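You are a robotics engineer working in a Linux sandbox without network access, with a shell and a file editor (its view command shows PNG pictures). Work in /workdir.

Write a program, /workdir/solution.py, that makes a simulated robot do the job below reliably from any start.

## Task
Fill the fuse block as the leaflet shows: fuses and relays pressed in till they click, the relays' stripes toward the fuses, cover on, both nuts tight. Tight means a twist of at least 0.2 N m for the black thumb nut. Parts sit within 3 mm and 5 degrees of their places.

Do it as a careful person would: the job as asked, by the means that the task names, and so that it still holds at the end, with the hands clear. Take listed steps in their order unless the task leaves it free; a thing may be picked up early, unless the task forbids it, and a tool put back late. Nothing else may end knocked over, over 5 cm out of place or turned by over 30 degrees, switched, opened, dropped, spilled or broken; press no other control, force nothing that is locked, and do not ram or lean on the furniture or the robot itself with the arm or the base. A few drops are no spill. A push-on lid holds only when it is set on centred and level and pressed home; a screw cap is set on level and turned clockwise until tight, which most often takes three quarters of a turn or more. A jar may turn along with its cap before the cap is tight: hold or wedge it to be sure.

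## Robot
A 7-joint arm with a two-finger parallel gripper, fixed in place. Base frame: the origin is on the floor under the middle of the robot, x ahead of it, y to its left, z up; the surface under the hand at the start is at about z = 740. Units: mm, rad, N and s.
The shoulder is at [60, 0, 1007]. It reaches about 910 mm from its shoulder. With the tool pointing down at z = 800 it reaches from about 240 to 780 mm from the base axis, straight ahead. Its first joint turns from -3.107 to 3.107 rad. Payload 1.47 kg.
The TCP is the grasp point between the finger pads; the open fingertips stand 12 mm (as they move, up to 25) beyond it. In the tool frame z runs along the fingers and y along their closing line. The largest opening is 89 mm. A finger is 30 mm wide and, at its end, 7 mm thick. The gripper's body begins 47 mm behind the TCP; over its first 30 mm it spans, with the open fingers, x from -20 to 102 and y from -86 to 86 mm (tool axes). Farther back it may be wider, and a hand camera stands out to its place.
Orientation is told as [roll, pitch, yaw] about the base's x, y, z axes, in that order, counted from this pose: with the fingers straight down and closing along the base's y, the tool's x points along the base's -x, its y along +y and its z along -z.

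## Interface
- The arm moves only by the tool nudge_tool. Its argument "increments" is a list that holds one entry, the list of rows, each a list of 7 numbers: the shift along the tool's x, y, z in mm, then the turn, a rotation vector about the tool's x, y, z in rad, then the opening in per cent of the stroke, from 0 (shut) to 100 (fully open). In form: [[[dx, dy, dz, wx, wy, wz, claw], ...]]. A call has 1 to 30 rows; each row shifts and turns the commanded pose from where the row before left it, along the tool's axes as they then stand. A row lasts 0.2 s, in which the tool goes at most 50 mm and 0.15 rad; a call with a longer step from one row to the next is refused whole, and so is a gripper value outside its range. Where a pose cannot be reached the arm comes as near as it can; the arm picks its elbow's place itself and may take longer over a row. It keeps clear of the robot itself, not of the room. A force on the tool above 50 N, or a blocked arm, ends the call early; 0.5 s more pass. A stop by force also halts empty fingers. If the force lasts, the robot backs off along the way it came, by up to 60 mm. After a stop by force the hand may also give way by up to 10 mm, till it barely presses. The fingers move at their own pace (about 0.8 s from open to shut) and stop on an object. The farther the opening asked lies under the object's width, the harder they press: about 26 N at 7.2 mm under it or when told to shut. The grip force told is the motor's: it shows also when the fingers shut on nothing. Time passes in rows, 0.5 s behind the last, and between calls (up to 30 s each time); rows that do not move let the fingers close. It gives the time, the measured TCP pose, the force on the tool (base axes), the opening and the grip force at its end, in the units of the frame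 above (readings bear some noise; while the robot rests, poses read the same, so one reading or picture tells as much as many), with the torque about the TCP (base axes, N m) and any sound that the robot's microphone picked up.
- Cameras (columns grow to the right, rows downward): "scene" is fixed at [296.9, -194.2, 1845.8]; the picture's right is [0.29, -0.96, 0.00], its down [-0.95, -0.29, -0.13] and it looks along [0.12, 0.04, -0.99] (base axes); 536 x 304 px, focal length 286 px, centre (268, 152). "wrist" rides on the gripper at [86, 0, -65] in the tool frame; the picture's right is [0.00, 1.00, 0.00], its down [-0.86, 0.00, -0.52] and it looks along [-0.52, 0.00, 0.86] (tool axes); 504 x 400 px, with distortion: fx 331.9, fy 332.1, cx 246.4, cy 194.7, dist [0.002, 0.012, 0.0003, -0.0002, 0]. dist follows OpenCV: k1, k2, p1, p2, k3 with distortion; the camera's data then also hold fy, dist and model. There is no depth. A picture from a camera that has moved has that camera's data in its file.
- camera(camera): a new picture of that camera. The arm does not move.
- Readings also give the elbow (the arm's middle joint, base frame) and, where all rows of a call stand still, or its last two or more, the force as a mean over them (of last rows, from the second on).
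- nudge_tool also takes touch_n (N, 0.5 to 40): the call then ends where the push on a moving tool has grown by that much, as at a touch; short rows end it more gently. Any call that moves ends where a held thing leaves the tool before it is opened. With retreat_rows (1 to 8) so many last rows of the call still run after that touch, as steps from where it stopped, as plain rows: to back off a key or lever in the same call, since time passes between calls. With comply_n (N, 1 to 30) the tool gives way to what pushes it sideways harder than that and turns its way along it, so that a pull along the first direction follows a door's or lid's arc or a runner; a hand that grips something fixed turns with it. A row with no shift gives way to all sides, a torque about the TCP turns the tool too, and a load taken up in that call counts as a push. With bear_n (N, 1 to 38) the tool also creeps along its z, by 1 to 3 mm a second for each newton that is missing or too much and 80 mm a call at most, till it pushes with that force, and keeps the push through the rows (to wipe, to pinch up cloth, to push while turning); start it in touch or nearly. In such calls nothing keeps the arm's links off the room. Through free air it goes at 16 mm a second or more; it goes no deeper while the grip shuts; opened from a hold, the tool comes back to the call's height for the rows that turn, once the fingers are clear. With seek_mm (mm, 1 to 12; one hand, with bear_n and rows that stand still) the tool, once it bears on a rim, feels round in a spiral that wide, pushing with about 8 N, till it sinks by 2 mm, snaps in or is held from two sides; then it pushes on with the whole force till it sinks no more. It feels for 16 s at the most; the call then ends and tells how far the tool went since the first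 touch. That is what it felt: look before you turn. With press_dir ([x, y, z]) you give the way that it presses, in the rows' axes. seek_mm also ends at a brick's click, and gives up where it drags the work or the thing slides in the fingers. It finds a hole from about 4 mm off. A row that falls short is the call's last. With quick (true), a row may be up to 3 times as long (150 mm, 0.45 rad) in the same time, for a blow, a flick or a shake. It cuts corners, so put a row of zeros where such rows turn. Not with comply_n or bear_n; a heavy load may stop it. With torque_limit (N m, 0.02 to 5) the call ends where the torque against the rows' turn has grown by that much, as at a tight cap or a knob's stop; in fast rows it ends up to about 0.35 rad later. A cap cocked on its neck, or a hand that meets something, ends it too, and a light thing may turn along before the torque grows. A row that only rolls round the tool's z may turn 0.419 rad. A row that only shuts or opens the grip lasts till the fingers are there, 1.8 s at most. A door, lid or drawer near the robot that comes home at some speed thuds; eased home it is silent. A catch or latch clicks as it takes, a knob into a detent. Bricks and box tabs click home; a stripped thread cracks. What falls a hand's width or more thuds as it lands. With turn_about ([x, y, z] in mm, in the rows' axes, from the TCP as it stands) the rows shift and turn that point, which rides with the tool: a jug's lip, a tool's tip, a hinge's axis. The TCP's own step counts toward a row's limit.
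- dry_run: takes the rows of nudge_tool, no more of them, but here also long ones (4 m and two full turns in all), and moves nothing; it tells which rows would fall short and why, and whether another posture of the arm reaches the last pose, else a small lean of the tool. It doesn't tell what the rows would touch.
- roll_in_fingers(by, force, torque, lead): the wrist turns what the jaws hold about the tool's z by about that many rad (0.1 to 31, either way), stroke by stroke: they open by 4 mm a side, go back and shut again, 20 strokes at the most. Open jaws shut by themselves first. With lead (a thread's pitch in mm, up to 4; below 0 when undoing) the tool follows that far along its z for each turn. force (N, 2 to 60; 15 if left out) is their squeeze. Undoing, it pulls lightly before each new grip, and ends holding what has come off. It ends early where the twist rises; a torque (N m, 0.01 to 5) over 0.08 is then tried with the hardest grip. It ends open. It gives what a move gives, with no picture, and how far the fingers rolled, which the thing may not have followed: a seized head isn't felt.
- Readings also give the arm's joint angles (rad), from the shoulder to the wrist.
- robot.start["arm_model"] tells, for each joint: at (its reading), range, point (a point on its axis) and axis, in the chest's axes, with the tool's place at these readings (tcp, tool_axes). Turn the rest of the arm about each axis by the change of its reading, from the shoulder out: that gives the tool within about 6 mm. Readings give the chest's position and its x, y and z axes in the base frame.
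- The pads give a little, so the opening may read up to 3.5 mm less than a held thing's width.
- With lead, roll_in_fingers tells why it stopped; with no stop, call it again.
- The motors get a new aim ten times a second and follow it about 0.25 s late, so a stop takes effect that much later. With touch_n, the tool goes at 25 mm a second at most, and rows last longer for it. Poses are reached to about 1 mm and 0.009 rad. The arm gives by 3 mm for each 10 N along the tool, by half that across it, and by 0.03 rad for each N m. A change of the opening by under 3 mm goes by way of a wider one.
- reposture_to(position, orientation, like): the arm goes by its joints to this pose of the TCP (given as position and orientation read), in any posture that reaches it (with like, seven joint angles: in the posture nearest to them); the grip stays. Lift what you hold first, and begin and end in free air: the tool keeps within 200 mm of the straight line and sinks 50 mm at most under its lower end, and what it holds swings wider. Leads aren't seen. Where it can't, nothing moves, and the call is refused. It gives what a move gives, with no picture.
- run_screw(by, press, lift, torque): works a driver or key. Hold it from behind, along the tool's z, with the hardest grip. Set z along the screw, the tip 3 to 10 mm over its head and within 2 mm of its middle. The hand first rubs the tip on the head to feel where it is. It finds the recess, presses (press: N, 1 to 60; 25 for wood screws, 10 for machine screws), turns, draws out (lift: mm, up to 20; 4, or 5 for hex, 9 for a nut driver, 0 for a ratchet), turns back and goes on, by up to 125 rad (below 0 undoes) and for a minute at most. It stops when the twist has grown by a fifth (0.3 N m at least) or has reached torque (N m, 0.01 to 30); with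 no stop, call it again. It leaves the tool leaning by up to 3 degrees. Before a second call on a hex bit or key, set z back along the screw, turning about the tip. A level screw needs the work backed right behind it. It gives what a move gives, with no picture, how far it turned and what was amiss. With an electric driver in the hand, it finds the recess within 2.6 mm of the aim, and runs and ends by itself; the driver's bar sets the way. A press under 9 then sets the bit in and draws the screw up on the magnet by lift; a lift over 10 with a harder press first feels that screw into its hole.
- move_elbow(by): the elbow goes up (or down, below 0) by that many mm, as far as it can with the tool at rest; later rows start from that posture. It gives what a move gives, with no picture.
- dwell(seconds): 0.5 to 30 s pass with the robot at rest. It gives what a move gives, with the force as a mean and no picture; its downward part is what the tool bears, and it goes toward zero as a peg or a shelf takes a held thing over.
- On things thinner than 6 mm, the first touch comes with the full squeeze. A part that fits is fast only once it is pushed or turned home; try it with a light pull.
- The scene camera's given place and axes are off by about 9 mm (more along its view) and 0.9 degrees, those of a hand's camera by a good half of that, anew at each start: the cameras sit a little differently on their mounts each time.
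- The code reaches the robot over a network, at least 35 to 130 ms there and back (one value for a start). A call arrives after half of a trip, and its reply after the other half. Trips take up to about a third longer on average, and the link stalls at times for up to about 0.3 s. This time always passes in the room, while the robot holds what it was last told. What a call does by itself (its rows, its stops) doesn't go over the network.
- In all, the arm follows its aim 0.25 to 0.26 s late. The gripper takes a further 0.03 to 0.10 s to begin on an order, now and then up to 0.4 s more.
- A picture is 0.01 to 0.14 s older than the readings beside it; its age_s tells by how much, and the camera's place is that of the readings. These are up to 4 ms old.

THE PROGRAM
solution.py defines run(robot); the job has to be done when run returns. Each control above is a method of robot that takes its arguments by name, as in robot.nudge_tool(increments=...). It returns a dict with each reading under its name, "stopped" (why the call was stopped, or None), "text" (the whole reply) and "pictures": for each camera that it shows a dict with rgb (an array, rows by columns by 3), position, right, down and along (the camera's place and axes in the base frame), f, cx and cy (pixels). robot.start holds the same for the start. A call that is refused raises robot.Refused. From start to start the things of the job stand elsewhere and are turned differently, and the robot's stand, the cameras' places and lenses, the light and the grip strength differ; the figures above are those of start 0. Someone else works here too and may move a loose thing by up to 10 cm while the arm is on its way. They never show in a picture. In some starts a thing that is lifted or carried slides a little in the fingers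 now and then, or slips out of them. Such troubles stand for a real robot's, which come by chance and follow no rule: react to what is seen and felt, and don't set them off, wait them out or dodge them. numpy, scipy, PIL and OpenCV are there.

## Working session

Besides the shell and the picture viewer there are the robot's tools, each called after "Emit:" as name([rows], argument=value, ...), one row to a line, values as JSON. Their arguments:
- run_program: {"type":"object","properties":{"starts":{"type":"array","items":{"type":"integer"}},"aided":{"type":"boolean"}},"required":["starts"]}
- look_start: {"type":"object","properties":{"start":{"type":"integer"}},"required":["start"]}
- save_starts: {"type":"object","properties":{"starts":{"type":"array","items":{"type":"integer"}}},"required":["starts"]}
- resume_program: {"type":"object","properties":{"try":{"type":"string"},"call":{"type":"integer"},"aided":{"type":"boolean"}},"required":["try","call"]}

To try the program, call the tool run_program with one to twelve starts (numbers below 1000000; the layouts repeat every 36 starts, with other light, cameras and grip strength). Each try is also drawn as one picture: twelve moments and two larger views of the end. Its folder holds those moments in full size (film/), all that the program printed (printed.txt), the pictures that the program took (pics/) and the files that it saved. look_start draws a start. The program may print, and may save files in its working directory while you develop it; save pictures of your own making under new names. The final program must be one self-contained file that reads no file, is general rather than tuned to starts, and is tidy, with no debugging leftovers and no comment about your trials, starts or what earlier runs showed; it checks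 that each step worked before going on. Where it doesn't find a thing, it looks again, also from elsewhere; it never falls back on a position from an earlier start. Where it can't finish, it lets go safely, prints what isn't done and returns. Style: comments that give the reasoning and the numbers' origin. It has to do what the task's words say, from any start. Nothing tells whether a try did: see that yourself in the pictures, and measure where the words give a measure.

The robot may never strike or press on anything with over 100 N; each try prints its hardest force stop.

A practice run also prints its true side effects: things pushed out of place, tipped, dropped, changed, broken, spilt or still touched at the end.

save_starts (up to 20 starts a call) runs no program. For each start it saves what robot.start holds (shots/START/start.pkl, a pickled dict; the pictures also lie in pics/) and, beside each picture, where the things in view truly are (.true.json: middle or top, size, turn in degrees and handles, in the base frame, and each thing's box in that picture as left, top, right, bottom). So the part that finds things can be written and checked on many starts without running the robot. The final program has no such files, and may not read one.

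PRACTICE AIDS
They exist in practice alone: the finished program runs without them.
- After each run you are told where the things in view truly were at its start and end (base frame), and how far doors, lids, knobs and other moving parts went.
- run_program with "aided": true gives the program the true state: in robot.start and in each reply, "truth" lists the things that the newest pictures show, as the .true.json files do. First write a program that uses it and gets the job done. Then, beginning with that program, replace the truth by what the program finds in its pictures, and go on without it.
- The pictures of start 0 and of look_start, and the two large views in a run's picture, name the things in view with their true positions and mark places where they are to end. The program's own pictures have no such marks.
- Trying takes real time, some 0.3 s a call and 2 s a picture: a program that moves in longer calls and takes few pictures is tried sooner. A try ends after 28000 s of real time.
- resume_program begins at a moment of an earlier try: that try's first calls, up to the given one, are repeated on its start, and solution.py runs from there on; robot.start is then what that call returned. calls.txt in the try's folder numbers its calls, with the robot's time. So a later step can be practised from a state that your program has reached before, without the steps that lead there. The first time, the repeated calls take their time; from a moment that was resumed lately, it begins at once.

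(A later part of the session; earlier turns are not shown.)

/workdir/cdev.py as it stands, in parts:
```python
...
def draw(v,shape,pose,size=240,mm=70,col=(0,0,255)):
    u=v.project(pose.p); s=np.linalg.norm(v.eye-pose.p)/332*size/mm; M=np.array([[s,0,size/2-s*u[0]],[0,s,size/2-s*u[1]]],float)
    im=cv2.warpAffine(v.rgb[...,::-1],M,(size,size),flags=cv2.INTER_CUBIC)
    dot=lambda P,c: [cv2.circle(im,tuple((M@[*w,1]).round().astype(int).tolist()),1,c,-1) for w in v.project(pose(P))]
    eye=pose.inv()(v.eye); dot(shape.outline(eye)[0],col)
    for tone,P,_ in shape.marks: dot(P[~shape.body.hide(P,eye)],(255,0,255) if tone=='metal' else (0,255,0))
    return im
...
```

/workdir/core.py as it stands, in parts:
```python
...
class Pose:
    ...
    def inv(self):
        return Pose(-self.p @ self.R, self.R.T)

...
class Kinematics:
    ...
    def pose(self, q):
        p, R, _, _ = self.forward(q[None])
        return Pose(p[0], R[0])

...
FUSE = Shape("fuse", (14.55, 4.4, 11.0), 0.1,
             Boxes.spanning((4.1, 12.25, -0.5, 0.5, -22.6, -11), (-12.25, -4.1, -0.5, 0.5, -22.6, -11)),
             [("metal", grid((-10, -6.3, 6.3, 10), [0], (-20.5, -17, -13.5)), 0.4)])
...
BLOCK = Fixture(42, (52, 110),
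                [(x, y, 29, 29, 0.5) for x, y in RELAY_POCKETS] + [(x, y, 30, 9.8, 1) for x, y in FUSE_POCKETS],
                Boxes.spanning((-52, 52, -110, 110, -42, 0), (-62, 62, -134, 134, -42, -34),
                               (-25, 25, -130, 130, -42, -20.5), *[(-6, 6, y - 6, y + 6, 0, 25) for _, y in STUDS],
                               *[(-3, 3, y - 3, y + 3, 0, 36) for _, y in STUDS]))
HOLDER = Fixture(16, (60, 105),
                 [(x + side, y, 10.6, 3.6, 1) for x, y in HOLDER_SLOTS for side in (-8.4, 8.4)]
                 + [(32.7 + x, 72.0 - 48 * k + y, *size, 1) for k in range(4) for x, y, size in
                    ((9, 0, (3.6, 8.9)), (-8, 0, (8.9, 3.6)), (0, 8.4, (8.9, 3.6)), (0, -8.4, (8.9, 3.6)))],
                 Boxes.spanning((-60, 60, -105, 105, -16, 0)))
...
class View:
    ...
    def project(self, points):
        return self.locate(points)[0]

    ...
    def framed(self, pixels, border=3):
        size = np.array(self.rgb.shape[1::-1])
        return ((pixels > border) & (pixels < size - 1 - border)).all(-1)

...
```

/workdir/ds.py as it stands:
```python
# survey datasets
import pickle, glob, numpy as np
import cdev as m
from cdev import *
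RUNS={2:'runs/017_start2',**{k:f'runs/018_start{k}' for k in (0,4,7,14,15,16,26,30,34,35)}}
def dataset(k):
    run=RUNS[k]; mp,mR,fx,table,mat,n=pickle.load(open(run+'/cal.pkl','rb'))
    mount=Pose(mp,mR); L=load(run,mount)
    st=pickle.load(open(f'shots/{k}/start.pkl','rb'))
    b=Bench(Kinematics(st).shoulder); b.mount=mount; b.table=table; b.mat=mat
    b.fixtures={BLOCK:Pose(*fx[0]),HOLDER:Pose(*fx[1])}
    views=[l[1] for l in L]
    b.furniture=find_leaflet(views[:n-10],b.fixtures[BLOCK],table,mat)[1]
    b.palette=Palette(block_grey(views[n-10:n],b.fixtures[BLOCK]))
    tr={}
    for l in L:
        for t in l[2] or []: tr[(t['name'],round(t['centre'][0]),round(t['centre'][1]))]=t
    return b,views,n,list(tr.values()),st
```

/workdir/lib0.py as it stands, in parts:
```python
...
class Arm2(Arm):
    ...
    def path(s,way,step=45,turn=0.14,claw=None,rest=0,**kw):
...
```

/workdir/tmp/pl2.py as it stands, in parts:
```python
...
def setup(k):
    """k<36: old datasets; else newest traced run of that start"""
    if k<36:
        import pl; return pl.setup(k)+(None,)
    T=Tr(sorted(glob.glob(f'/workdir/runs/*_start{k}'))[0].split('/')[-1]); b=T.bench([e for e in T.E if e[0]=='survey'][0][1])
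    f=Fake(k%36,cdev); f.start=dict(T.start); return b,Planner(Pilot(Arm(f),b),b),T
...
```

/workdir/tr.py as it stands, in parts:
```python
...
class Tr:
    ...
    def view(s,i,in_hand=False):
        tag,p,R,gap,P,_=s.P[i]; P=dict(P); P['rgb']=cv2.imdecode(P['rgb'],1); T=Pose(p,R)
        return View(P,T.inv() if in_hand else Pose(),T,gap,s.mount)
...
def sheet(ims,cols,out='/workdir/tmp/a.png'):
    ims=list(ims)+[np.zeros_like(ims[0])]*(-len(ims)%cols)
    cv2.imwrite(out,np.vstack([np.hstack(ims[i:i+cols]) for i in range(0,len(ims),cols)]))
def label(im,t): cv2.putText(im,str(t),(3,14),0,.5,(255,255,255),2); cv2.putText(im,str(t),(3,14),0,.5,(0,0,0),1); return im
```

```bash
cd /workdir && cut -c1-170 runs/022_start39/trace.txt
```

```text
  60 survey 
  60 == relay K1 t=96
  66  measure #23+2 black relay [444.7 -19.2 766.9] d [-0.   0.1  0. ] zax 1.00 g0.90 
  67  plan place w28 0>0 A560 c0.3 [598.1  92.4 788.4]
  71     touch3 [0.4 0.3 0.2] free  
  73   pick #26 hover 1.02/1.00 e [0.5 0.3 0.2] gap 27.9 true-held [-1.6 -0.7 -0.9] tilt 0
  76   hold #27  true-held [ 0.1  0.3 -0.8] tilt 0
  80     touch4 [-0.5  0.9  8.4]   
  86     seek [-2.1  0.3  3.4]    it sank and bears again, or is held from t
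  88     touch3 [-0.2  0.2  4.5]   
  89     touch27 [1.3 0.2 3. ]  snap 
  90 == relay K2 t=165
  94  measure #28+2 blue relay [ 709.2 -334.   766.9] d [ 0.2 -0.2  0. ] zax 1.00 g0.81 
  95  plan table w28 12>12 A562 c0.3 [ 388.7 -424.4  766.9]
  99     touch3 [ 0.5  0.1 -0.5] free  
 100   pick #31 hover 1.03/1.00 e [ 0.6  0.4 -0.7] gap 28.1 true-held [-1.4 -0.4 -1.2] tilt 0
 103   hold #32  true-held [-2.4 -0.6 -0.5] tilt 0
 106     touch2 [-0.2 -0.5  0.2]   
 111  measure #33+2 blue relay [ 389.3 -424.1  766.9] d [0.5 0.4 0. ] zax 1.00 g0.93 
 112  plan place w28 0>0 A560 c0.4 [598.1  50.4 788.4]
 116     touch3 [-0.2  0.1  0.2] free  
 118   pick #36 hover 0.98/1.00 e [-0.2  0.1  0.3] gap 28.0 true-held [-0.8 -0.9 -0.9] tilt 0
 123   hold #37  true-held [-1.7 -0.6 -0.8] tilt 0
 128     touch4 [-0.4  0.5  8.5]   
 134     seek [-2.8 -1.   3.7]    it sank and bears again, or is held from t
 136     touch3 [1.  0.5 4.4]   
 138     touch27 [2.8 0.4 0.3]  snap 
 139 == relay K3 t=259
 143  measure #38+2 black relay [ 322.9 -185.5  766.9] d [-0.4 -0.   0. ] zax 1.00 g0.84 
 143  plan place w28 0>0 A560 c0.4 [598.    8.4 788.4]
 147     touch3 [ 0.6 -1.4 -0.4] free  
 149   pick #41 hover 1.03/1.00 e [ 0.8 -1.7 -0.3] gap 28.0 true-held [-1.2 -1.6 -0.9] tilt 0
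 153   hold #42  true-held [-0.1  0.9 -0.4] tilt 0
 158     touch4 [-0.1  0.4  8.5]   
 169     seek [-0.9  1.2  3. ] free  
 171     touch3 [-2.  -0.1  3.8]   
 172     touch27 [-1.1 -0.   0.3]  snap 
 173 == relay K4 t=326
 177  measure #43+2 white relay [ 427.9 -183.4  766.9] d [0.1 0.1 0. ] zax 1.00 g0.94 
 178  plan place w28 0>0 A560 c0.3 [598.  -33.6 788.4]
 181     touch3 [-0.9  0.4  0.3] free  
 183   pick #46 hover 1.04/1.00 e [-0.   1.2  0.6] gap 27.8 true-held [-1.2 -0.9 -0.9] tilt 0
 186   hold #47  true-held [-0.3  0.2 -0.5] tilt 0
 189     touch4 [ 1.1  0.2 10.6]   
 192     seek [-1.3  1.1  5.3]    it sank and bears again, or is held from t
 194     touch3 [-0.   0.2  5.9]   
 195     touch27 [ 0.7 -0.4  3.5]   
 197     touch36 [1.2 0.4 0.5]  snap 
 198 == fuse F1 t=377
 201  measure #48+2 green fuse [336.7 -77.2 744.7] d [-0.4  0.3  0. ] zax -0.00 g0.87 
 203  plan table w29 -12>-12 A123 c0.6 [ 316.8 -344.4  744.7]
 208     touch3 [ 0.1 -0.2 -0.9]   
 209   TROUBLE the fingers missed the green fuse
 209   recover gap 35.9 [340.7 -77.2 768.3]
 213  measure #51+2 green fuse [406.2 -98.2 744.7] d [ 69.5 -21.    0. ] zax -0.00 g0.88 
 214  plan slot w29 -38>52 A45 c3.1 [ 520.9 -300.6  769.9]
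 219     touch3 [ 0.2 -0.1 -1.1]   
 221   pick #54 hover 0.58/1.00 e [ 0.4 -0.2 -0.2] gap 29.2 true-held [-0.2  0.8 -1. ] tilt 90
 227   hold #55  true-held [1.1 0.8 0.8] tilt 0
 231     touch2 [-0.6 -0.7  0.2] free  
 236  measure #56+2 green fuse [ 520.7 -301.6  767.9] d [-0.2 -1.  -2. ] zax 1.00 g0.91 
 237  plan place w9 0>0 A348 c0.2 [544.1  99.5 784.5]
 240     touch3 [-0.8  0.7  0.6] free  
 242   pick #59 hover 0.41/1.00 e [-0.8  0.7  0.7] gap 9.2 true-held [-0.2 -0.9 -0.5] tilt 0
 246   hold #60  true-held [-0.6 -0.8 -0.9] tilt 0
 252     touch4 [-0.5  0.2  6.2]   
 258     seek [-0.2  0.5  0. ]  snap  it sank and bears again, or is held from t
 259     touch3 [-0.3  0.3  1.1]   
 260 == fuse F2 t=504
 265  measure #61+2 yellow fuse [ 578.  -118.4  749. ] d [ 0.2  0.3 -0.4] zax 0.15 g0.82 
 266  plan table w34 rough 54>38 A8 c5.0 [ 348.8 -360.4  744.7]
 272     touch3 [ 0.2 -1.  -2.8] free  
 272   pick #63 hover 1.34/1.00 e [ 0.2 -1.5 -3. ] gap 33.9
 277     touch2 [-0.5  0.1  1. ]   
 282  measure #64+2 yellow fuse [ 350.5 -360.2  744.7] d [1.7 0.2 0. ] zax 0.00 g0.80 
 282  plan slot w29 52>-38 A58 c1.7 [ 520.8 -324.6  769.9]
 287     touch3 [ 0.6  0.1 -1.2]   
 291   pick #67 hover 1.37/1.00 e [ 0.8  0.3 -0.2] gap 29.1 true-held [ 0.1 -0.4 -1.4] tilt 90
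 296   hold #68 SLID [2.3 0.1 2.4] true-held [-3.6 -0.2  0.7] tilt 2
 301     touch2 [-0.6 -0.1  7.5]   
 303     touch2 [0.2 2.1 7.5]   
 308     touch2 [ 0.4 -1.7 -0.7] free  
 314  measure #69+2 yellow fuse [ 520.7 -325.2  768.9] d [-0.2 -0.6 -0.9] zax 1.00 g0.92 
 315  plan place w9 0>0 A261 c0.3 [544.1  79.5 784.5]
 320     touch3 [0.6 0.3 0. ] free  
 322   pick #72 hover 0.50/1.00 e [0.6 0.3 0. ] gap 8.9 true-held [-0.1 -0.8  0.5] tilt 1
 326   hold #73  true-held [-0.1 -1.4 -0.1] tilt 1
 328     touch4 [ 0.3  0.  10. ]   
 339     seek [-0.  -0.1  2.1] free  
 341     touch3 [-1.5 -4.2  2.4]   
 342     touch17 [-1.9 -4.8  0.3]  snap 
 343 == fuse F3 t=666
 347  measure #74+2 red fuse [ 457.4 -343.8  744.7] d [-0.6  0.1  0. ] zax -0.00 g0.89 
 347  plan slot w29 52>-38 A58 c1.7 [ 520.8 -324.6  769.9]
 353     touch3 [ 0.1 -0.4 -1.2]   
 355   pick #77 hover 1.37/1.00 e [ 0.2 -0.2  0.3] gap 29.1 true-held [ 1.3 -0.4  0.1] tilt 90
 360   hold #78  true-held [-0.5 -1.   0.1] tilt 0
 363     touch2 [ 0.4 -0.6  0.4] free  
 368  measure #79+2 red fuse [ 520.8 -324.1  768.3] d [-0.1  0.5 -1.5] zax 1.00 g0.89 
 369  plan place w9 0>0 A261 c0.3 [544.1  59.5 784.5]
 373     touch3 [-0.1  0.1  0.2] free  
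 374   pick #82 hover 0.46/1.00 e [ 0.3 -0.3  0.2] gap 8.9 true-held [ 0.7 -1.3  0. ] tilt 0
 378   hold #83 SLID [2.3 0.  2.3] true-held [-1.8 -1.1  1.1] tilt 0
 384     touch4 [1.2 0.3 8.2]   
 394     seek [-1.3 -0.3  3.2] free  
 396     touch3 [-4.7 -5.   3.2]   
 397     touch17 [-5.3 -4.8  0.4]  snap 
 398 == fuse F4 t=774
 403  measure #84+2 orange fuse [ 661.7 -197.4  744.7] d [-0.6  0.   0. ] zax -0.00 g0.90 
 404  plan slot w29 52>-38 A58 c1.6 [ 520.8 -324.6  769.9]
 409     touch3 [ 0.1 -0.2 -1.3]   
 411   pick #87 hover 1.27/1.00 e [ 0.  -0.4  0.8] gap 29.4 true-held [ 1.7 -0.2  0.7] tilt 90
 415   hold #88  true-held [-1.  -1.1 -0. ] tilt 1
 421     touch2 [ 0.2 -0.2 -0.7] free  
 426  measure #89+2 orange fuse [ 522.2 -325.5  768.5] d [ 1.3 -0.9 -1.4] zax 1.00 g0.90 
 427  plan place w9 0>0 A261 c0.3 [544.1  39.5 784.5]
 431     touch3 [0.1 0.3 0.7] free  
 432   pick #92 hover 0.45/1.00 e [ 1.  -0.3  0.9] gap 9.1 true-held [-0.7 -1.6  0.1] tilt 3
 436   hold #93  true-held [-0.3 -1.7 -0.2] tilt 2
 441     touch4 [ 0.8 -0.5  9.2]   
 447     seek [0.8 2.  2.8]    it sank and bears again, or is held from t
 449     touch3 [0.4 0.7 3.6]   
 451     touch17 [0.5 0.5 0.2]  snap 
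 451 == fuse F5 t=884
 456  measure #94+2 blue fuse [ 641.1 -396.3  744.7] d [-0.1 -0.   0. ] zax 0.00 g0.83 
 456  plan slot w29 52>-38 A58 c2.0 [ 520.8 -324.6  769.9]
 460     touch3 [-0.  -0.1 -1.1] free  
 462   pick #97 hover 1.34/1.00 e [-0.5 -0.8 -0.8] gap 29.3 true-held [ 0.  -0.5 -1.5] tilt 90
 467   hold #98  true-held [-1.5 -0.5 -1.4] tilt 0
 471     touch2 [-0.  -0.2  0.3] free  
 476  measure #99+2 blue fuse [ 521.6 -325.1  768. ] d [ 0.8 -0.5 -1.9] zax 1.00 g0.94 
 477  plan place w9 0>0 A261 c0.3 [544.   19.5 784.5]
 482     touch3 [-0.   1.  -1.1] free  
 484   pick #102 hover 0.35/1.00 e [ 0.1  1.  -0.8] gap 8.8 true-held [-0.1 -1.2 -0.5] tilt 0
 489   hold #103  true-held [ 0.  -1.5 -0.6] tilt 0
 492     touch4 [0.7 0.6 8.8]   
 505     seek [-0.7 -0.1  1.9]    it sank and bears again, or is held from t
 508     touch3 [0.1 0.  2.6]   
 509     touch17 [0.5 0.2 0.1]  snap 
 510 == fuse F6 t=985
 515  measure #104+2 yellow fuse [ 497.7 -389.7  744.7] d [-0.   0.2  0. ] zax -0.00 g0.81 
 515  plan slot w29 52>-38 A58 c1.7 [ 520.8 -324.6  769.9]
 522     touch3 [ 1.4 -0.  -1.3]   
 525   pick #107 hover 1.35/1.00 e [ 1.5  0.2 -0.1] gap 29.4 true-held [-0.3 -0.2 -1.8] tilt 90
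 532   hold #108  true-held [-1.7 -0.4 -0.3] tilt 0
 537     touch2 [-0.6 -0.7 -0.1] free  
 544  measure #109+2 yellow fuse [ 521.3 -326.   768.6] d [ 0.5 -1.4 -1.3] zax 1.00 g0.95 
 545  plan place w9 0>0 A261 c0.3 [544.   -0.5 784.5]
 551     touch3 [ 1.4 -1.6  0.2] free  
 553   pick #112 hover 0.55/1.00 e [ 1.1 -0.   0.2] gap 9.3 true-held [ 0.1 -0.8  0.2] tilt 2
 559   hold #113  true-held [ 0.1 -1.3 -0.3] tilt 2
 564     touch4 [ 0.3 -0.2  9. ]   
 574     seek [0.5 2.  2.7]    it sank and bears again, or is held from t
 577     touch3 [0.3 0.5 3.6]   
 579     touch17 [0.6 0.5 0.2]  snap 
 580 == fuse F7 t=1088
 585  measure #114+2 orange fuse [ 457.5 -246.3  744.7] d [-0.  -0.1  0. ] zax 0.00 g0.90 
 586  plan slot w29 52>-38 A58 c2.2 [ 520.8 -324.6  769.9]
 595     touch3 [0.3 0.3 0.3]   
 598   pick #117 hover 1.34/1.00 e [-0.   0.5  1.3] gap 29.3 true-held [ 0.8  0.7 -0.5] tilt 90
 605   hold #118  true-held [-0.5 -0.   1.4] tilt 0
 611     touch2 [ 0.2 -0.4  2.5]   
 615     touch2 [0.3 1.9 2.5]   
 623     touch2 [-0.1 -1.9  2.2]   
 631     touch2 [0.2 3.3 3. ]   
 638     touch2 [ 0.3 -3.7  7.2]   
 639   TROUBLE the fuse does not go into the holder
 639   recover gap 29.3 [ 520.  -353.4  795.5]
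 648     touch2 [ 0.9 -0.2  2.3]   
 658  measure #119+2 orange fuse [ 455.8 -248.   744.7] d [-1.7 -1.7  0. ] zax -0.00 g0.88 
 659  plan slot w29 52>-38 A58 c2.2 [ 520.9 -300.6  769.9]
 666     touch3 [-0.4 -0.2 -1.3]   
 669   pick #122 hover 1.35/1.00 e [-0.8 -0.   0.2] gap 29.3 true-held [ 0.5  0.4 -0.9] tilt 90
 676   hold #123  true-held [ 0.4 -0.2  0.9] tilt 0
 682     touch2 [ 0.6 -0.1  8.2]   
 689     touch2 [ 0.5 -1.9  9.8]   
 693     touch2 [-0.   1.1  0.2] free  
 700  measure #124+2 orange fuse [ 521.6 -300.5  768.3] d [ 0.7  0.1 -1.6] zax 1.00 g0.90 
 700  plan place w9 0>0 A261 c0.3 [544.  -20.5 784.5]
 706     touch3 [0.5 0.2 0.7] free  
 709   pick #127 hover 0.43/1.00 e [0.5 0.3 0.6] gap 9.2 true-held [-0.1 -1.2 -0. ] tilt 0
 714   hold #128  true-held [-0.3 -1.3 -0.5] tilt 0
 719     touch4 [0.1 0.  6.7]   
 733     seek [ 1.1 -0.8  0.5]  snap  it sank and bears again, or is held from t
 737     touch3 [ 0.7 -0.6  1.5]   
 739 == fuse F8 t=1286
 743  measure #129+2 green fuse [ 383.7 -257.   744.7] d [-0.1 -0.1  0. ] zax 0.00 g0.90 
 744  plan slot w29 -38>52 A45 c1.7 [ 520.9 -300.6  769.9]
 753     touch3 [-0.6 -0.6 -1.2]   
 756   pick #132 hover 0.75/1.00 e [-0.4 -0.8  0. ] gap 29.1 true-held [-1.1 -0.6  0.9] tilt 90
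 763   hold #133  true-held [0.6 0.9 0.6] tilt 0
 767     touch2 [-0.5 -0.4 -0.8] free  
 775  measure #134+2 green fuse [ 521.3 -301.5  768.4] d [ 0.5 -0.9 -1.4] zax 1.00 g0.93 
 776  plan place w9 0>0 A261 c0.3 [544.  -40.5 784.5]
 781     touch3 [ 0.2  0.2 -0.1] free  
 783   pick #137 hover 0.42/1.00 e [ 0.2  0.3 -0.2] gap 9.0 true-held [ 0.1 -1.1  0. ] tilt 0
 788   hold #138  true-held [-0.  -1.1  0.1] tilt 0
 793     touch4 [1.  0.1 9.5]   
 804     seek [1.4 1.  2.5]    it sank and bears again, or is held from t
 807     touch3 [-0.5  0.3  2.9]   
 808     touch17 [ 1.  -0.2  0.3]  snap 
 810 == the cover t=1381
 815  measure #139+2 grey cover [549.3 382.5 777.3] d [-0.6  0.1  0. ] zax 1.00 g0.85 
 815  plan place w14 0>0 A435 c0.4 [571.   29.4 819.3]
 820     touch3 [ 0.1  0.5 -0.2] free  
 822   pick #142 hover 1.16/1.00 e [ 0.   0.4 -0.2] gap 14.2 true-held [ 1.   0.6 -0.3] tilt 0
 828   hold #143  true-held [ 2.1  0.1 -0.2] tilt 0
 832     touch4 [-0.1  0.1  8.9]   
 850     seek [-1.  -0.8 -1.2] free  
 854 == the first nut t=1432
 860  measure #144+2 black nut [659.9 -36.8 750.3] d [-0.3  0.2  0. ] zax 1.00 g0.87 
 860  plan place w26 0>0 A220 c1.7 [571.1 125.4 820.3]
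 870     touch3 [ 0.3 -0.   0.2] free  
 873   pick #147 hover 0.82/1.00 e [ 0.3 -0.   0.3] gap 25.3 true-held [ 0.9  1.3 -0.8] tilt 0
 883   hold #148  true-held [ 1.  -0.5 -0.6] tilt 0
 890     touch4 [-0.9  0.6  6. ]   
 896     seek [-1.4  0.8  5.8]    it sank and bears again, or is held from t
 917     roll 12.008 None [4.5 0.7 4.4] 
 945     roll 12.008 None [5.  1.  1.1] 
 997     roll 12.008 None [4.3 0.3 0.2] 
1109     roll 9.652 the twist at the wrist rose to the torque asked for [4.6 0.7 0.1] 
1113 == the second nut t=1705
1120  measure #149+2 black nut [442.6 135.3 750.3] d [-0.3 -0.3  0. ] zax 1.00 g0.90 
1121  plan place w26 0>0 A286 c0.2 [571.  -66.6 820.3]
1131     touch3 [-0.  -0.3 -0.2] free  
1135   pick #152 hover 0.80/1.00 e [-0.1 -0.3 -0.3] gap 25.6 true-held [ 0.1 -0.8 -0.8] tilt 0
1144   hold #153  true-held [ 0.4 -0.4 -0.2] tilt 0
1158     touch4 [0.3 0.6 6.2]   
1191     seek [0.2 0.4 5.4] free  
1249     roll 12.008 None [-0.8  0.2  4.1] 
1308     roll 12.008 None [-1.2  0.5  2.4] 
1399     roll 10.629 None [-0.   0.3 -0.9] 
1401     CUT lder); short by 0.0 mm and 0.087 rad)
joints allow a turn about the tool's z of: [0.0, -6.283]
chest position: [0.0, 0.0, 1007.0]
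chest axes: [[1.0, 0.0001, 0.0], [-0.0001, 1.0, 0.0], [0.0, 0.0, 1.0]]
1451     roll 3.281 the twist at the wrist rose to the torque asked for [-1.1  0.7 -2.1] 
1454   recover gap 88.7 [571.4 -65.9 862.4]
1457 end t=1956 pics 155
```

View /workdir/runs/022_start39/film.png

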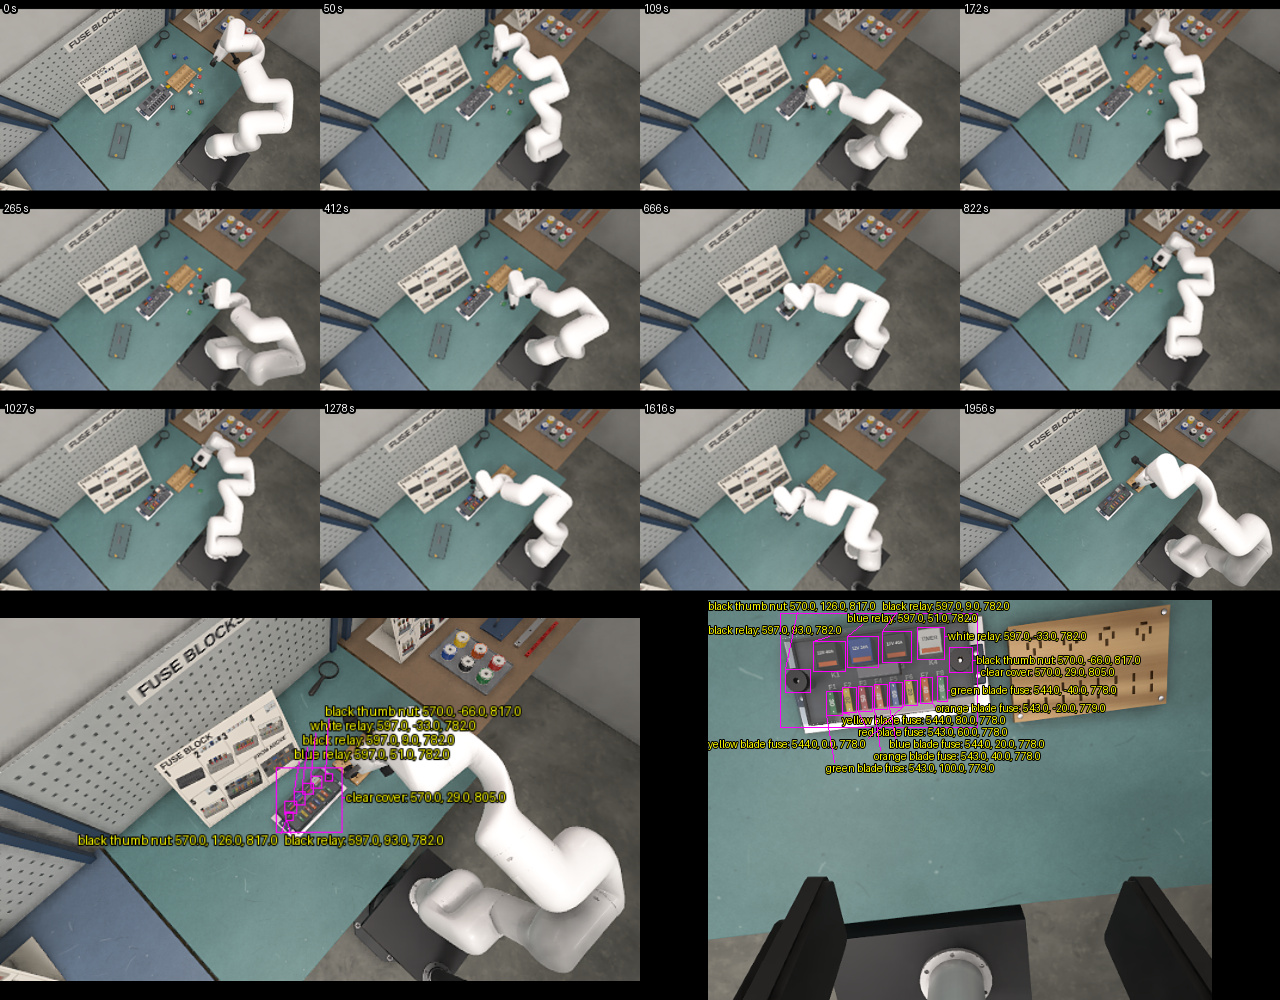

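```bash
cd /workdir && cat tmp/none.py; cat tmp/pl.py; cat dev.py | head -40; cat fake.py | head -40
```

```text
import sys; sys.path.insert(0,'/workdir'); sys.path.insert(0,'/workdir/tmp')
from pl import *
from mont import mont
ims=[];labs=[]
for k,paint,d in ((2,'yellow',791),(14,'orange',859),(14,'blue',794),(16,'blue',542)):
    b,v,n,tr,st=dataset(k)
    things=[Thing(SH[s],c,Pose(p,R)) for s,c,p,R in pickle.load(open(f'tmp/things{k}.pkl','rb'))]
    th=min([t for t in things if t.paint==paint and t.shape is FUSE],key=lambda t:abs(np.linalg.norm((t.pose.p-b.shoulder)[:2])-d))
    print(k,th,th.pose.p,'block',b.fixtures[BLOCK].inv()(th.pose.p),'holder',b.fixtures[HOLDER].inv()(th.pose.p),'out',np.degrees(bearing(th.pose.p-b.shoulder)-bearing(-th.pose.R[:,2]))%360,th.pose.R[2])
    vs=sorted([w for w in v[n-10:] if w.framed(w.project(th.pose.p),20)],key=lambda w:np.linalg.norm(w.eye-th.pose.p))[:2]
    for w in vs: ims.append(draw(w,th.shape,th.pose,300,220)); labs.append(str(k))
cv2.imwrite('tmp/a.png',np.vstack([np.hstack(ims[0::2]),np.hstack(ims[1::2])]))
import json,glob
for k in range(36):
    st=pickle.load(open(f'shots/{k}/start.pkl','rb')); sh=Kinematics(st).shoulder
    T={t['name']:t for f in glob.glob(f'shots/{k}/pics/*.true.json') for t in (lambda j: j if isinstance(j,list) else j.get('things',j))(json.load(open(f)))}
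    if k==0: print(list(T))
import sys; sys.path.insert(0,'/workdir')
from ds import *
from fake import Fake
import cdev
SH={s.name:s for s in (FUSE,RELAY,NUT,COVER)}
def setup(k):
    b,v,n,tr,st=dataset(k); F=Finder(v[n-10:],b); b.bare=F.bare(b.fixtures[BLOCK]((-60,-50,0)),(290,580))
    b.things=[Thing(SH[s],c,Pose(p,R)) for s,c,p,R in pickle.load(open(f'tmp/things{k}.pkl','rb'))]
    return b,Planner(Pilot(Arm(Fake(k,cdev)),b),b)
def tilt(T): return int(round(np.degrees(np.arccos(np.clip(-T.R[2,2],-1,1)))*(1 if T.R[2,0]>-.01 else -1)))
if __name__=='__main__':
  for k in eval(sys.argv[1]):
    b,P=setup(k); print('==',k,len(b.bare)); t0=time.time()
    jobs=[(RELAY,p,i) for i,p in enumerate(RELAY_PAINTS)]+[(FUSE,p,i) for i,p in enumerate(FUSE_PAINTS)]+[(COVER,'grey',0),(NUT,'black',0),(NUT,'black',1)]
    for sh,paint,i in jobs:
        th=b.loose((sh,paint))[0]; out=[]; t=time.time(); d=np.linalg.norm((th.pose.p-b.shoulder)[:2])
        for step in range(5):
            mv=P.plan(th,places_of(sh,i,b.fixtures[BLOCK]))
            if not mv: out.append('NONE'); th.pose=places_of(sh,i,b.fixtures[BLOCK])[0]; break
            g=mv.grips; out.append('%s(w%.0f%s%s %d>%d A%d c%.1f)'%(mv.purpose,g.width,'' if g.firm else ' rough',' tight' if g.opening<g.width+5 else '',tilt(mv.tool),tilt(mv.end),g.area(*stacked([mv.tool]))[0],mv.cost))
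            th.pose=mv.goal.shifted(-2*EZ*(mv.purpose=='slot'))
            if mv.purpose=='place': break
        th.fitted=True
        if len(sys.argv)>2 or 'NONE' in out or len(out)>3 or 'tight' in str(out) or 'rough' in str(out): print('  %-12s d%d'%(th,d),*out,'%.0fs'%(time.time()-t))
    print('   time',round(time.time()-t0))

# ---- development helpers (not part of the final program)
import pickle, time
np.set_printoptions(suppress=True,precision=2,linewidth=200)
def down(yaw,pitch=0,roll=0): return rot(EZ*yaw)@rot([0,pitch,0])@rot([roll,0,0])@TOOL_DOWN
STD=('t','position','orientation','wrist_force','moment','finger_gap','finger_force','joint angles','text','pictures','truth','elbow','chest position','chest axes',"joints allow a turn about the tool's z of",'arm_model','mean force')
def fb(a,tag=''):
    d=a.reply; x={k:str(v)[:130] for k,v in d.items() if k not in STD and v is not None and not k.startswith('stopped in')}
    print(tag,a.pose.p,'e',a.pose.p-a.aim.p,'F',a.force,'M',d['moment'],'g',d['finger_gap'],d['finger_force'],x or '')
LOG=[]
def snap(a,name,mount):
    d=a.robot.camera(camera='wrist'); P=d['pictures']['wrist']
    LOG.append((name,a.pose.p,a.pose.R,a.gap,P,d.get('truth'))); return View(P,Pose(),a.pose,a.gap,mount)
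def save(): pickle.dump(LOG,open('log.pkl','wb'))
def load(run,mount):
    return [(l[0],View(l[4],Pose(),Pose(l[1],l[2]),l[3],mount),l[5]) for l in pickle.load(open(run+'/log.pkl','rb'))]
M0=Pose([0.293,-3.239,2.481],rot(np.array([-6.632,-2.175,0.744])/1000))
def hop(a,pose):
    q,c=a.kin.solve([pose]); assert np.isfinite(c[0]),'unreachable'
    n=int(np.abs(q[0]-a.q).max()/1.5)+1; q0=a.q.copy()
    for k in range(1,n+1): a.swing(q0+(q[0]-q0)*k/n)
    if np.abs(a.q-q[0]).max()>.1: print('posture differs',q[0],a.q)
def eye_pose(target,dist,R): return Pose(np.array(target)-R@(dist*CAMERA_ALONG+CAMERA.p),R)
def truth_pose(t):
    y=np.radians(t['yaw']); c=np.array(t['centre'])
    if 'fuse' in t['name']:
        z=heading(y); R=np.transpose([np.cross(EZ,z),EZ,z]); return FUSE,Pose(c+z*6.35,R)
    if t['tilt']<10: return RELAY,flat(c[0],c[1],766.6,y+np.pi/2)
    z=heading(y-np.pi/2); return RELAY,Pose(c+z*6.3,np.transpose([np.cross(EZ,z),EZ,z]))
def draw(v,shape,pose,size=240,mm=70,col=(0,0,255)):
    u=v.project(pose.p); s=np.linalg.norm(v.eye-pose.p)/332*size/mm; M=np.array([[s,0,size/2-s*u[0]],[0,s,size/2-s*u[1]]],float)
    im=cv2.warpAffine(v.rgb[...,::-1],M,(size,size),flags=cv2.INTER_CUBIC)
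    dot=lambda P,c: [cv2.circle(im,tuple((M@[*w,1]).round().astype(int).tolist()),1,c,-1) for w in v.project(pose(P))]
    eye=pose.inv()(v.eye); dot(shape.outline(eye)[0],col)
    for tone,P,_ in shape.marks: dot(P[~shape.body.hide(P,eye)],(255,0,255) if tone=='metal' else (0,255,0))
    return im
def look(a,p,dirs=((0,.3),(1.3,-.15),(-1.3,-.15)),dist=175,name='look'):
    vs=[]
    for yaw,pit in dirs:
        try: hop(a,eye_pose(p,dist,down(np.pi+yaw+bearing(np.array(p)-a.kin.shoulder),pit)))
# kinematic stand-in for smoke tests
import pickle, numpy as np
class Fake:
    class Refused(Exception): pass
    def __init__(s,k,m):
        s.m=m; s.start=pickle.load(open(f'/workdir/shots/{k}/start.pkl','rb')); s.kin=m.Kinematics(s.start)
        s.q=np.array(s.start['joint angles']); s.pose=s.kin.pose(s.q); s.gap=89.; s.n=0; s.pics=0; s.width=0
    def reply(s):
        m=s.m; s.n+=1
        return {'position':s.pose.p,'orientation':m.Rotation.from_matrix(s.pose.R@m.TOOL_DOWN).as_euler('xyz'),'joint angles':s.q,'finger_gap':s.gap,'finger_force':0,'wrist_force':[0,0,0],'moment':[0,0,0],'stopped':None,'text':''}
    def nudge_tool(s,increments,**o):
        assert len(increments[0])<=30
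        for r in increments[0]:
            assert np.linalg.norm(r[:3])<=50 and np.linalg.norm(r[3:6])<=.15
            s.pose=s.pose@s.m.Pose(r[:3],s.m.rot(r[3:6])); s.gap=max(s.width,r[6]*.89)
        q,e=s.kin.refine([s.pose],[s.q]); s.q=q[0]
        if e[0]>1: print('SHORT',e)
        return s.reply()
    def reposture_to(s,position,orientation,like):
        s.q=np.array(like); s.pose=s.kin.pose(s.q); return s.reply()
    def camera(s,camera):
        s.pics+=1; c=s.pose@s.m.CAMERA; P=dict(s.start['pictures']['wrist']); P.update(position=c.p,right=c.R[:,0],down=c.R[:,1],along=c.R[:,2])
        return dict(s.reply(),pictures={'wrist':P})
```

```bash
cd /workdir && cat > tmp/none2.py <<'E'
import sys; sys.path.insert(0,'/workdir'); sys.path.insert(0,'/workdir/tmp')
from pl2 import *
from ds import dataset
ims=[]
for k,paint,d in ((14,'orange',859),(16,'blue',542),(37,'red',600),(48,'blue',None)):
    b,P,T=setup(k)
    c=[t for t in b.things if t.paint==paint and t.shape is FUSE]
    th=min(c,key=lambda t:abs(np.linalg.norm((t.pose.p-b.shoulder)[:2])-(d or 0)))
    if T: v=[T.view(i) for i in range(len(T.P))]
    else: _,v,n,_,_=dataset(k); v=v[:n]
    print(k,th,th.pose.p,'block',b.fixtures[BLOCK].inv()(th.pose.p),'holder',b.fixtures[HOLDER].inv()(th.pose.p),'holder in block',b.fixtures[BLOCK].inv()(b.fixtures[HOLDER].p),'\n',(b.fixtures[BLOCK].R.T@th.pose.R).round(2), 'sh in block',b.fixtures[BLOCK].inv()(b.shoulder))
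    vs=sorted([w for w in v if w.framed(w.project(th.pose.p),20)],key=lambda w:np.linalg.norm(w.eye-th.pose.p))[:3]
    vs+=vs[-1:]*(3-len(vs))
    for w in vs: ims.append(label(draw(w,th.shape,th.pose,330,170),k))
sheet(ims,3)
E
python tmp/none2.py
```

```text
14 orange fuse [ 599.48 -669.21  744.48] block [  29.32 -399.83  -37.6 ] holder [  47.2  -130.01  -11.6 ] holder in block [ -17.82 -269.8   -26.  ] 
 [[-0.11 -0.   -0.99]
 [-0.99  0.    0.11]
 [ 0.    1.   -0.  ]] sh in block [-510.13  269.39  225.02]
16 blue fuse [ 534.6  -263.27  750.59] block [ -33.98 -143.57  -31.89] holder [-16.37 126.35  -5.89] holder in block [ -17.62 -269.93  -26.  ] 
 [[ 0.7   0.    0.71]
 [ 0.68 -0.31 -0.66]
 [ 0.22  0.95 -0.22]] sh in block [-508.73  119.25  224.42]
37 red fuse [ 570.28 -317.1   749.22] block [ -49.43 -146.55  -33.06] holder [-31.7  123.45  -7.06] holder in block [ -17.73 -270.    -26.  ] 
 [[-0.06 -0.04 -1.  ]
 [ 0.95  0.3  -0.07]
 [ 0.31 -0.95  0.02]] sh in block [-559.78  170.53  224.62]
48 blue fuse [ 572.07 -218.72  749.83] block [   2.18 -147.21  -32.83] holder [ 19.78 122.84  -6.83] holder in block [ -17.61 -270.05  -26.  ] 
 [[ 0.08  0.02 -1.  ]
 [-0.96 -0.27 -0.08]
 [-0.27  0.96 -0.  ]] sh in block [-510.26   70.76  224.23]
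```

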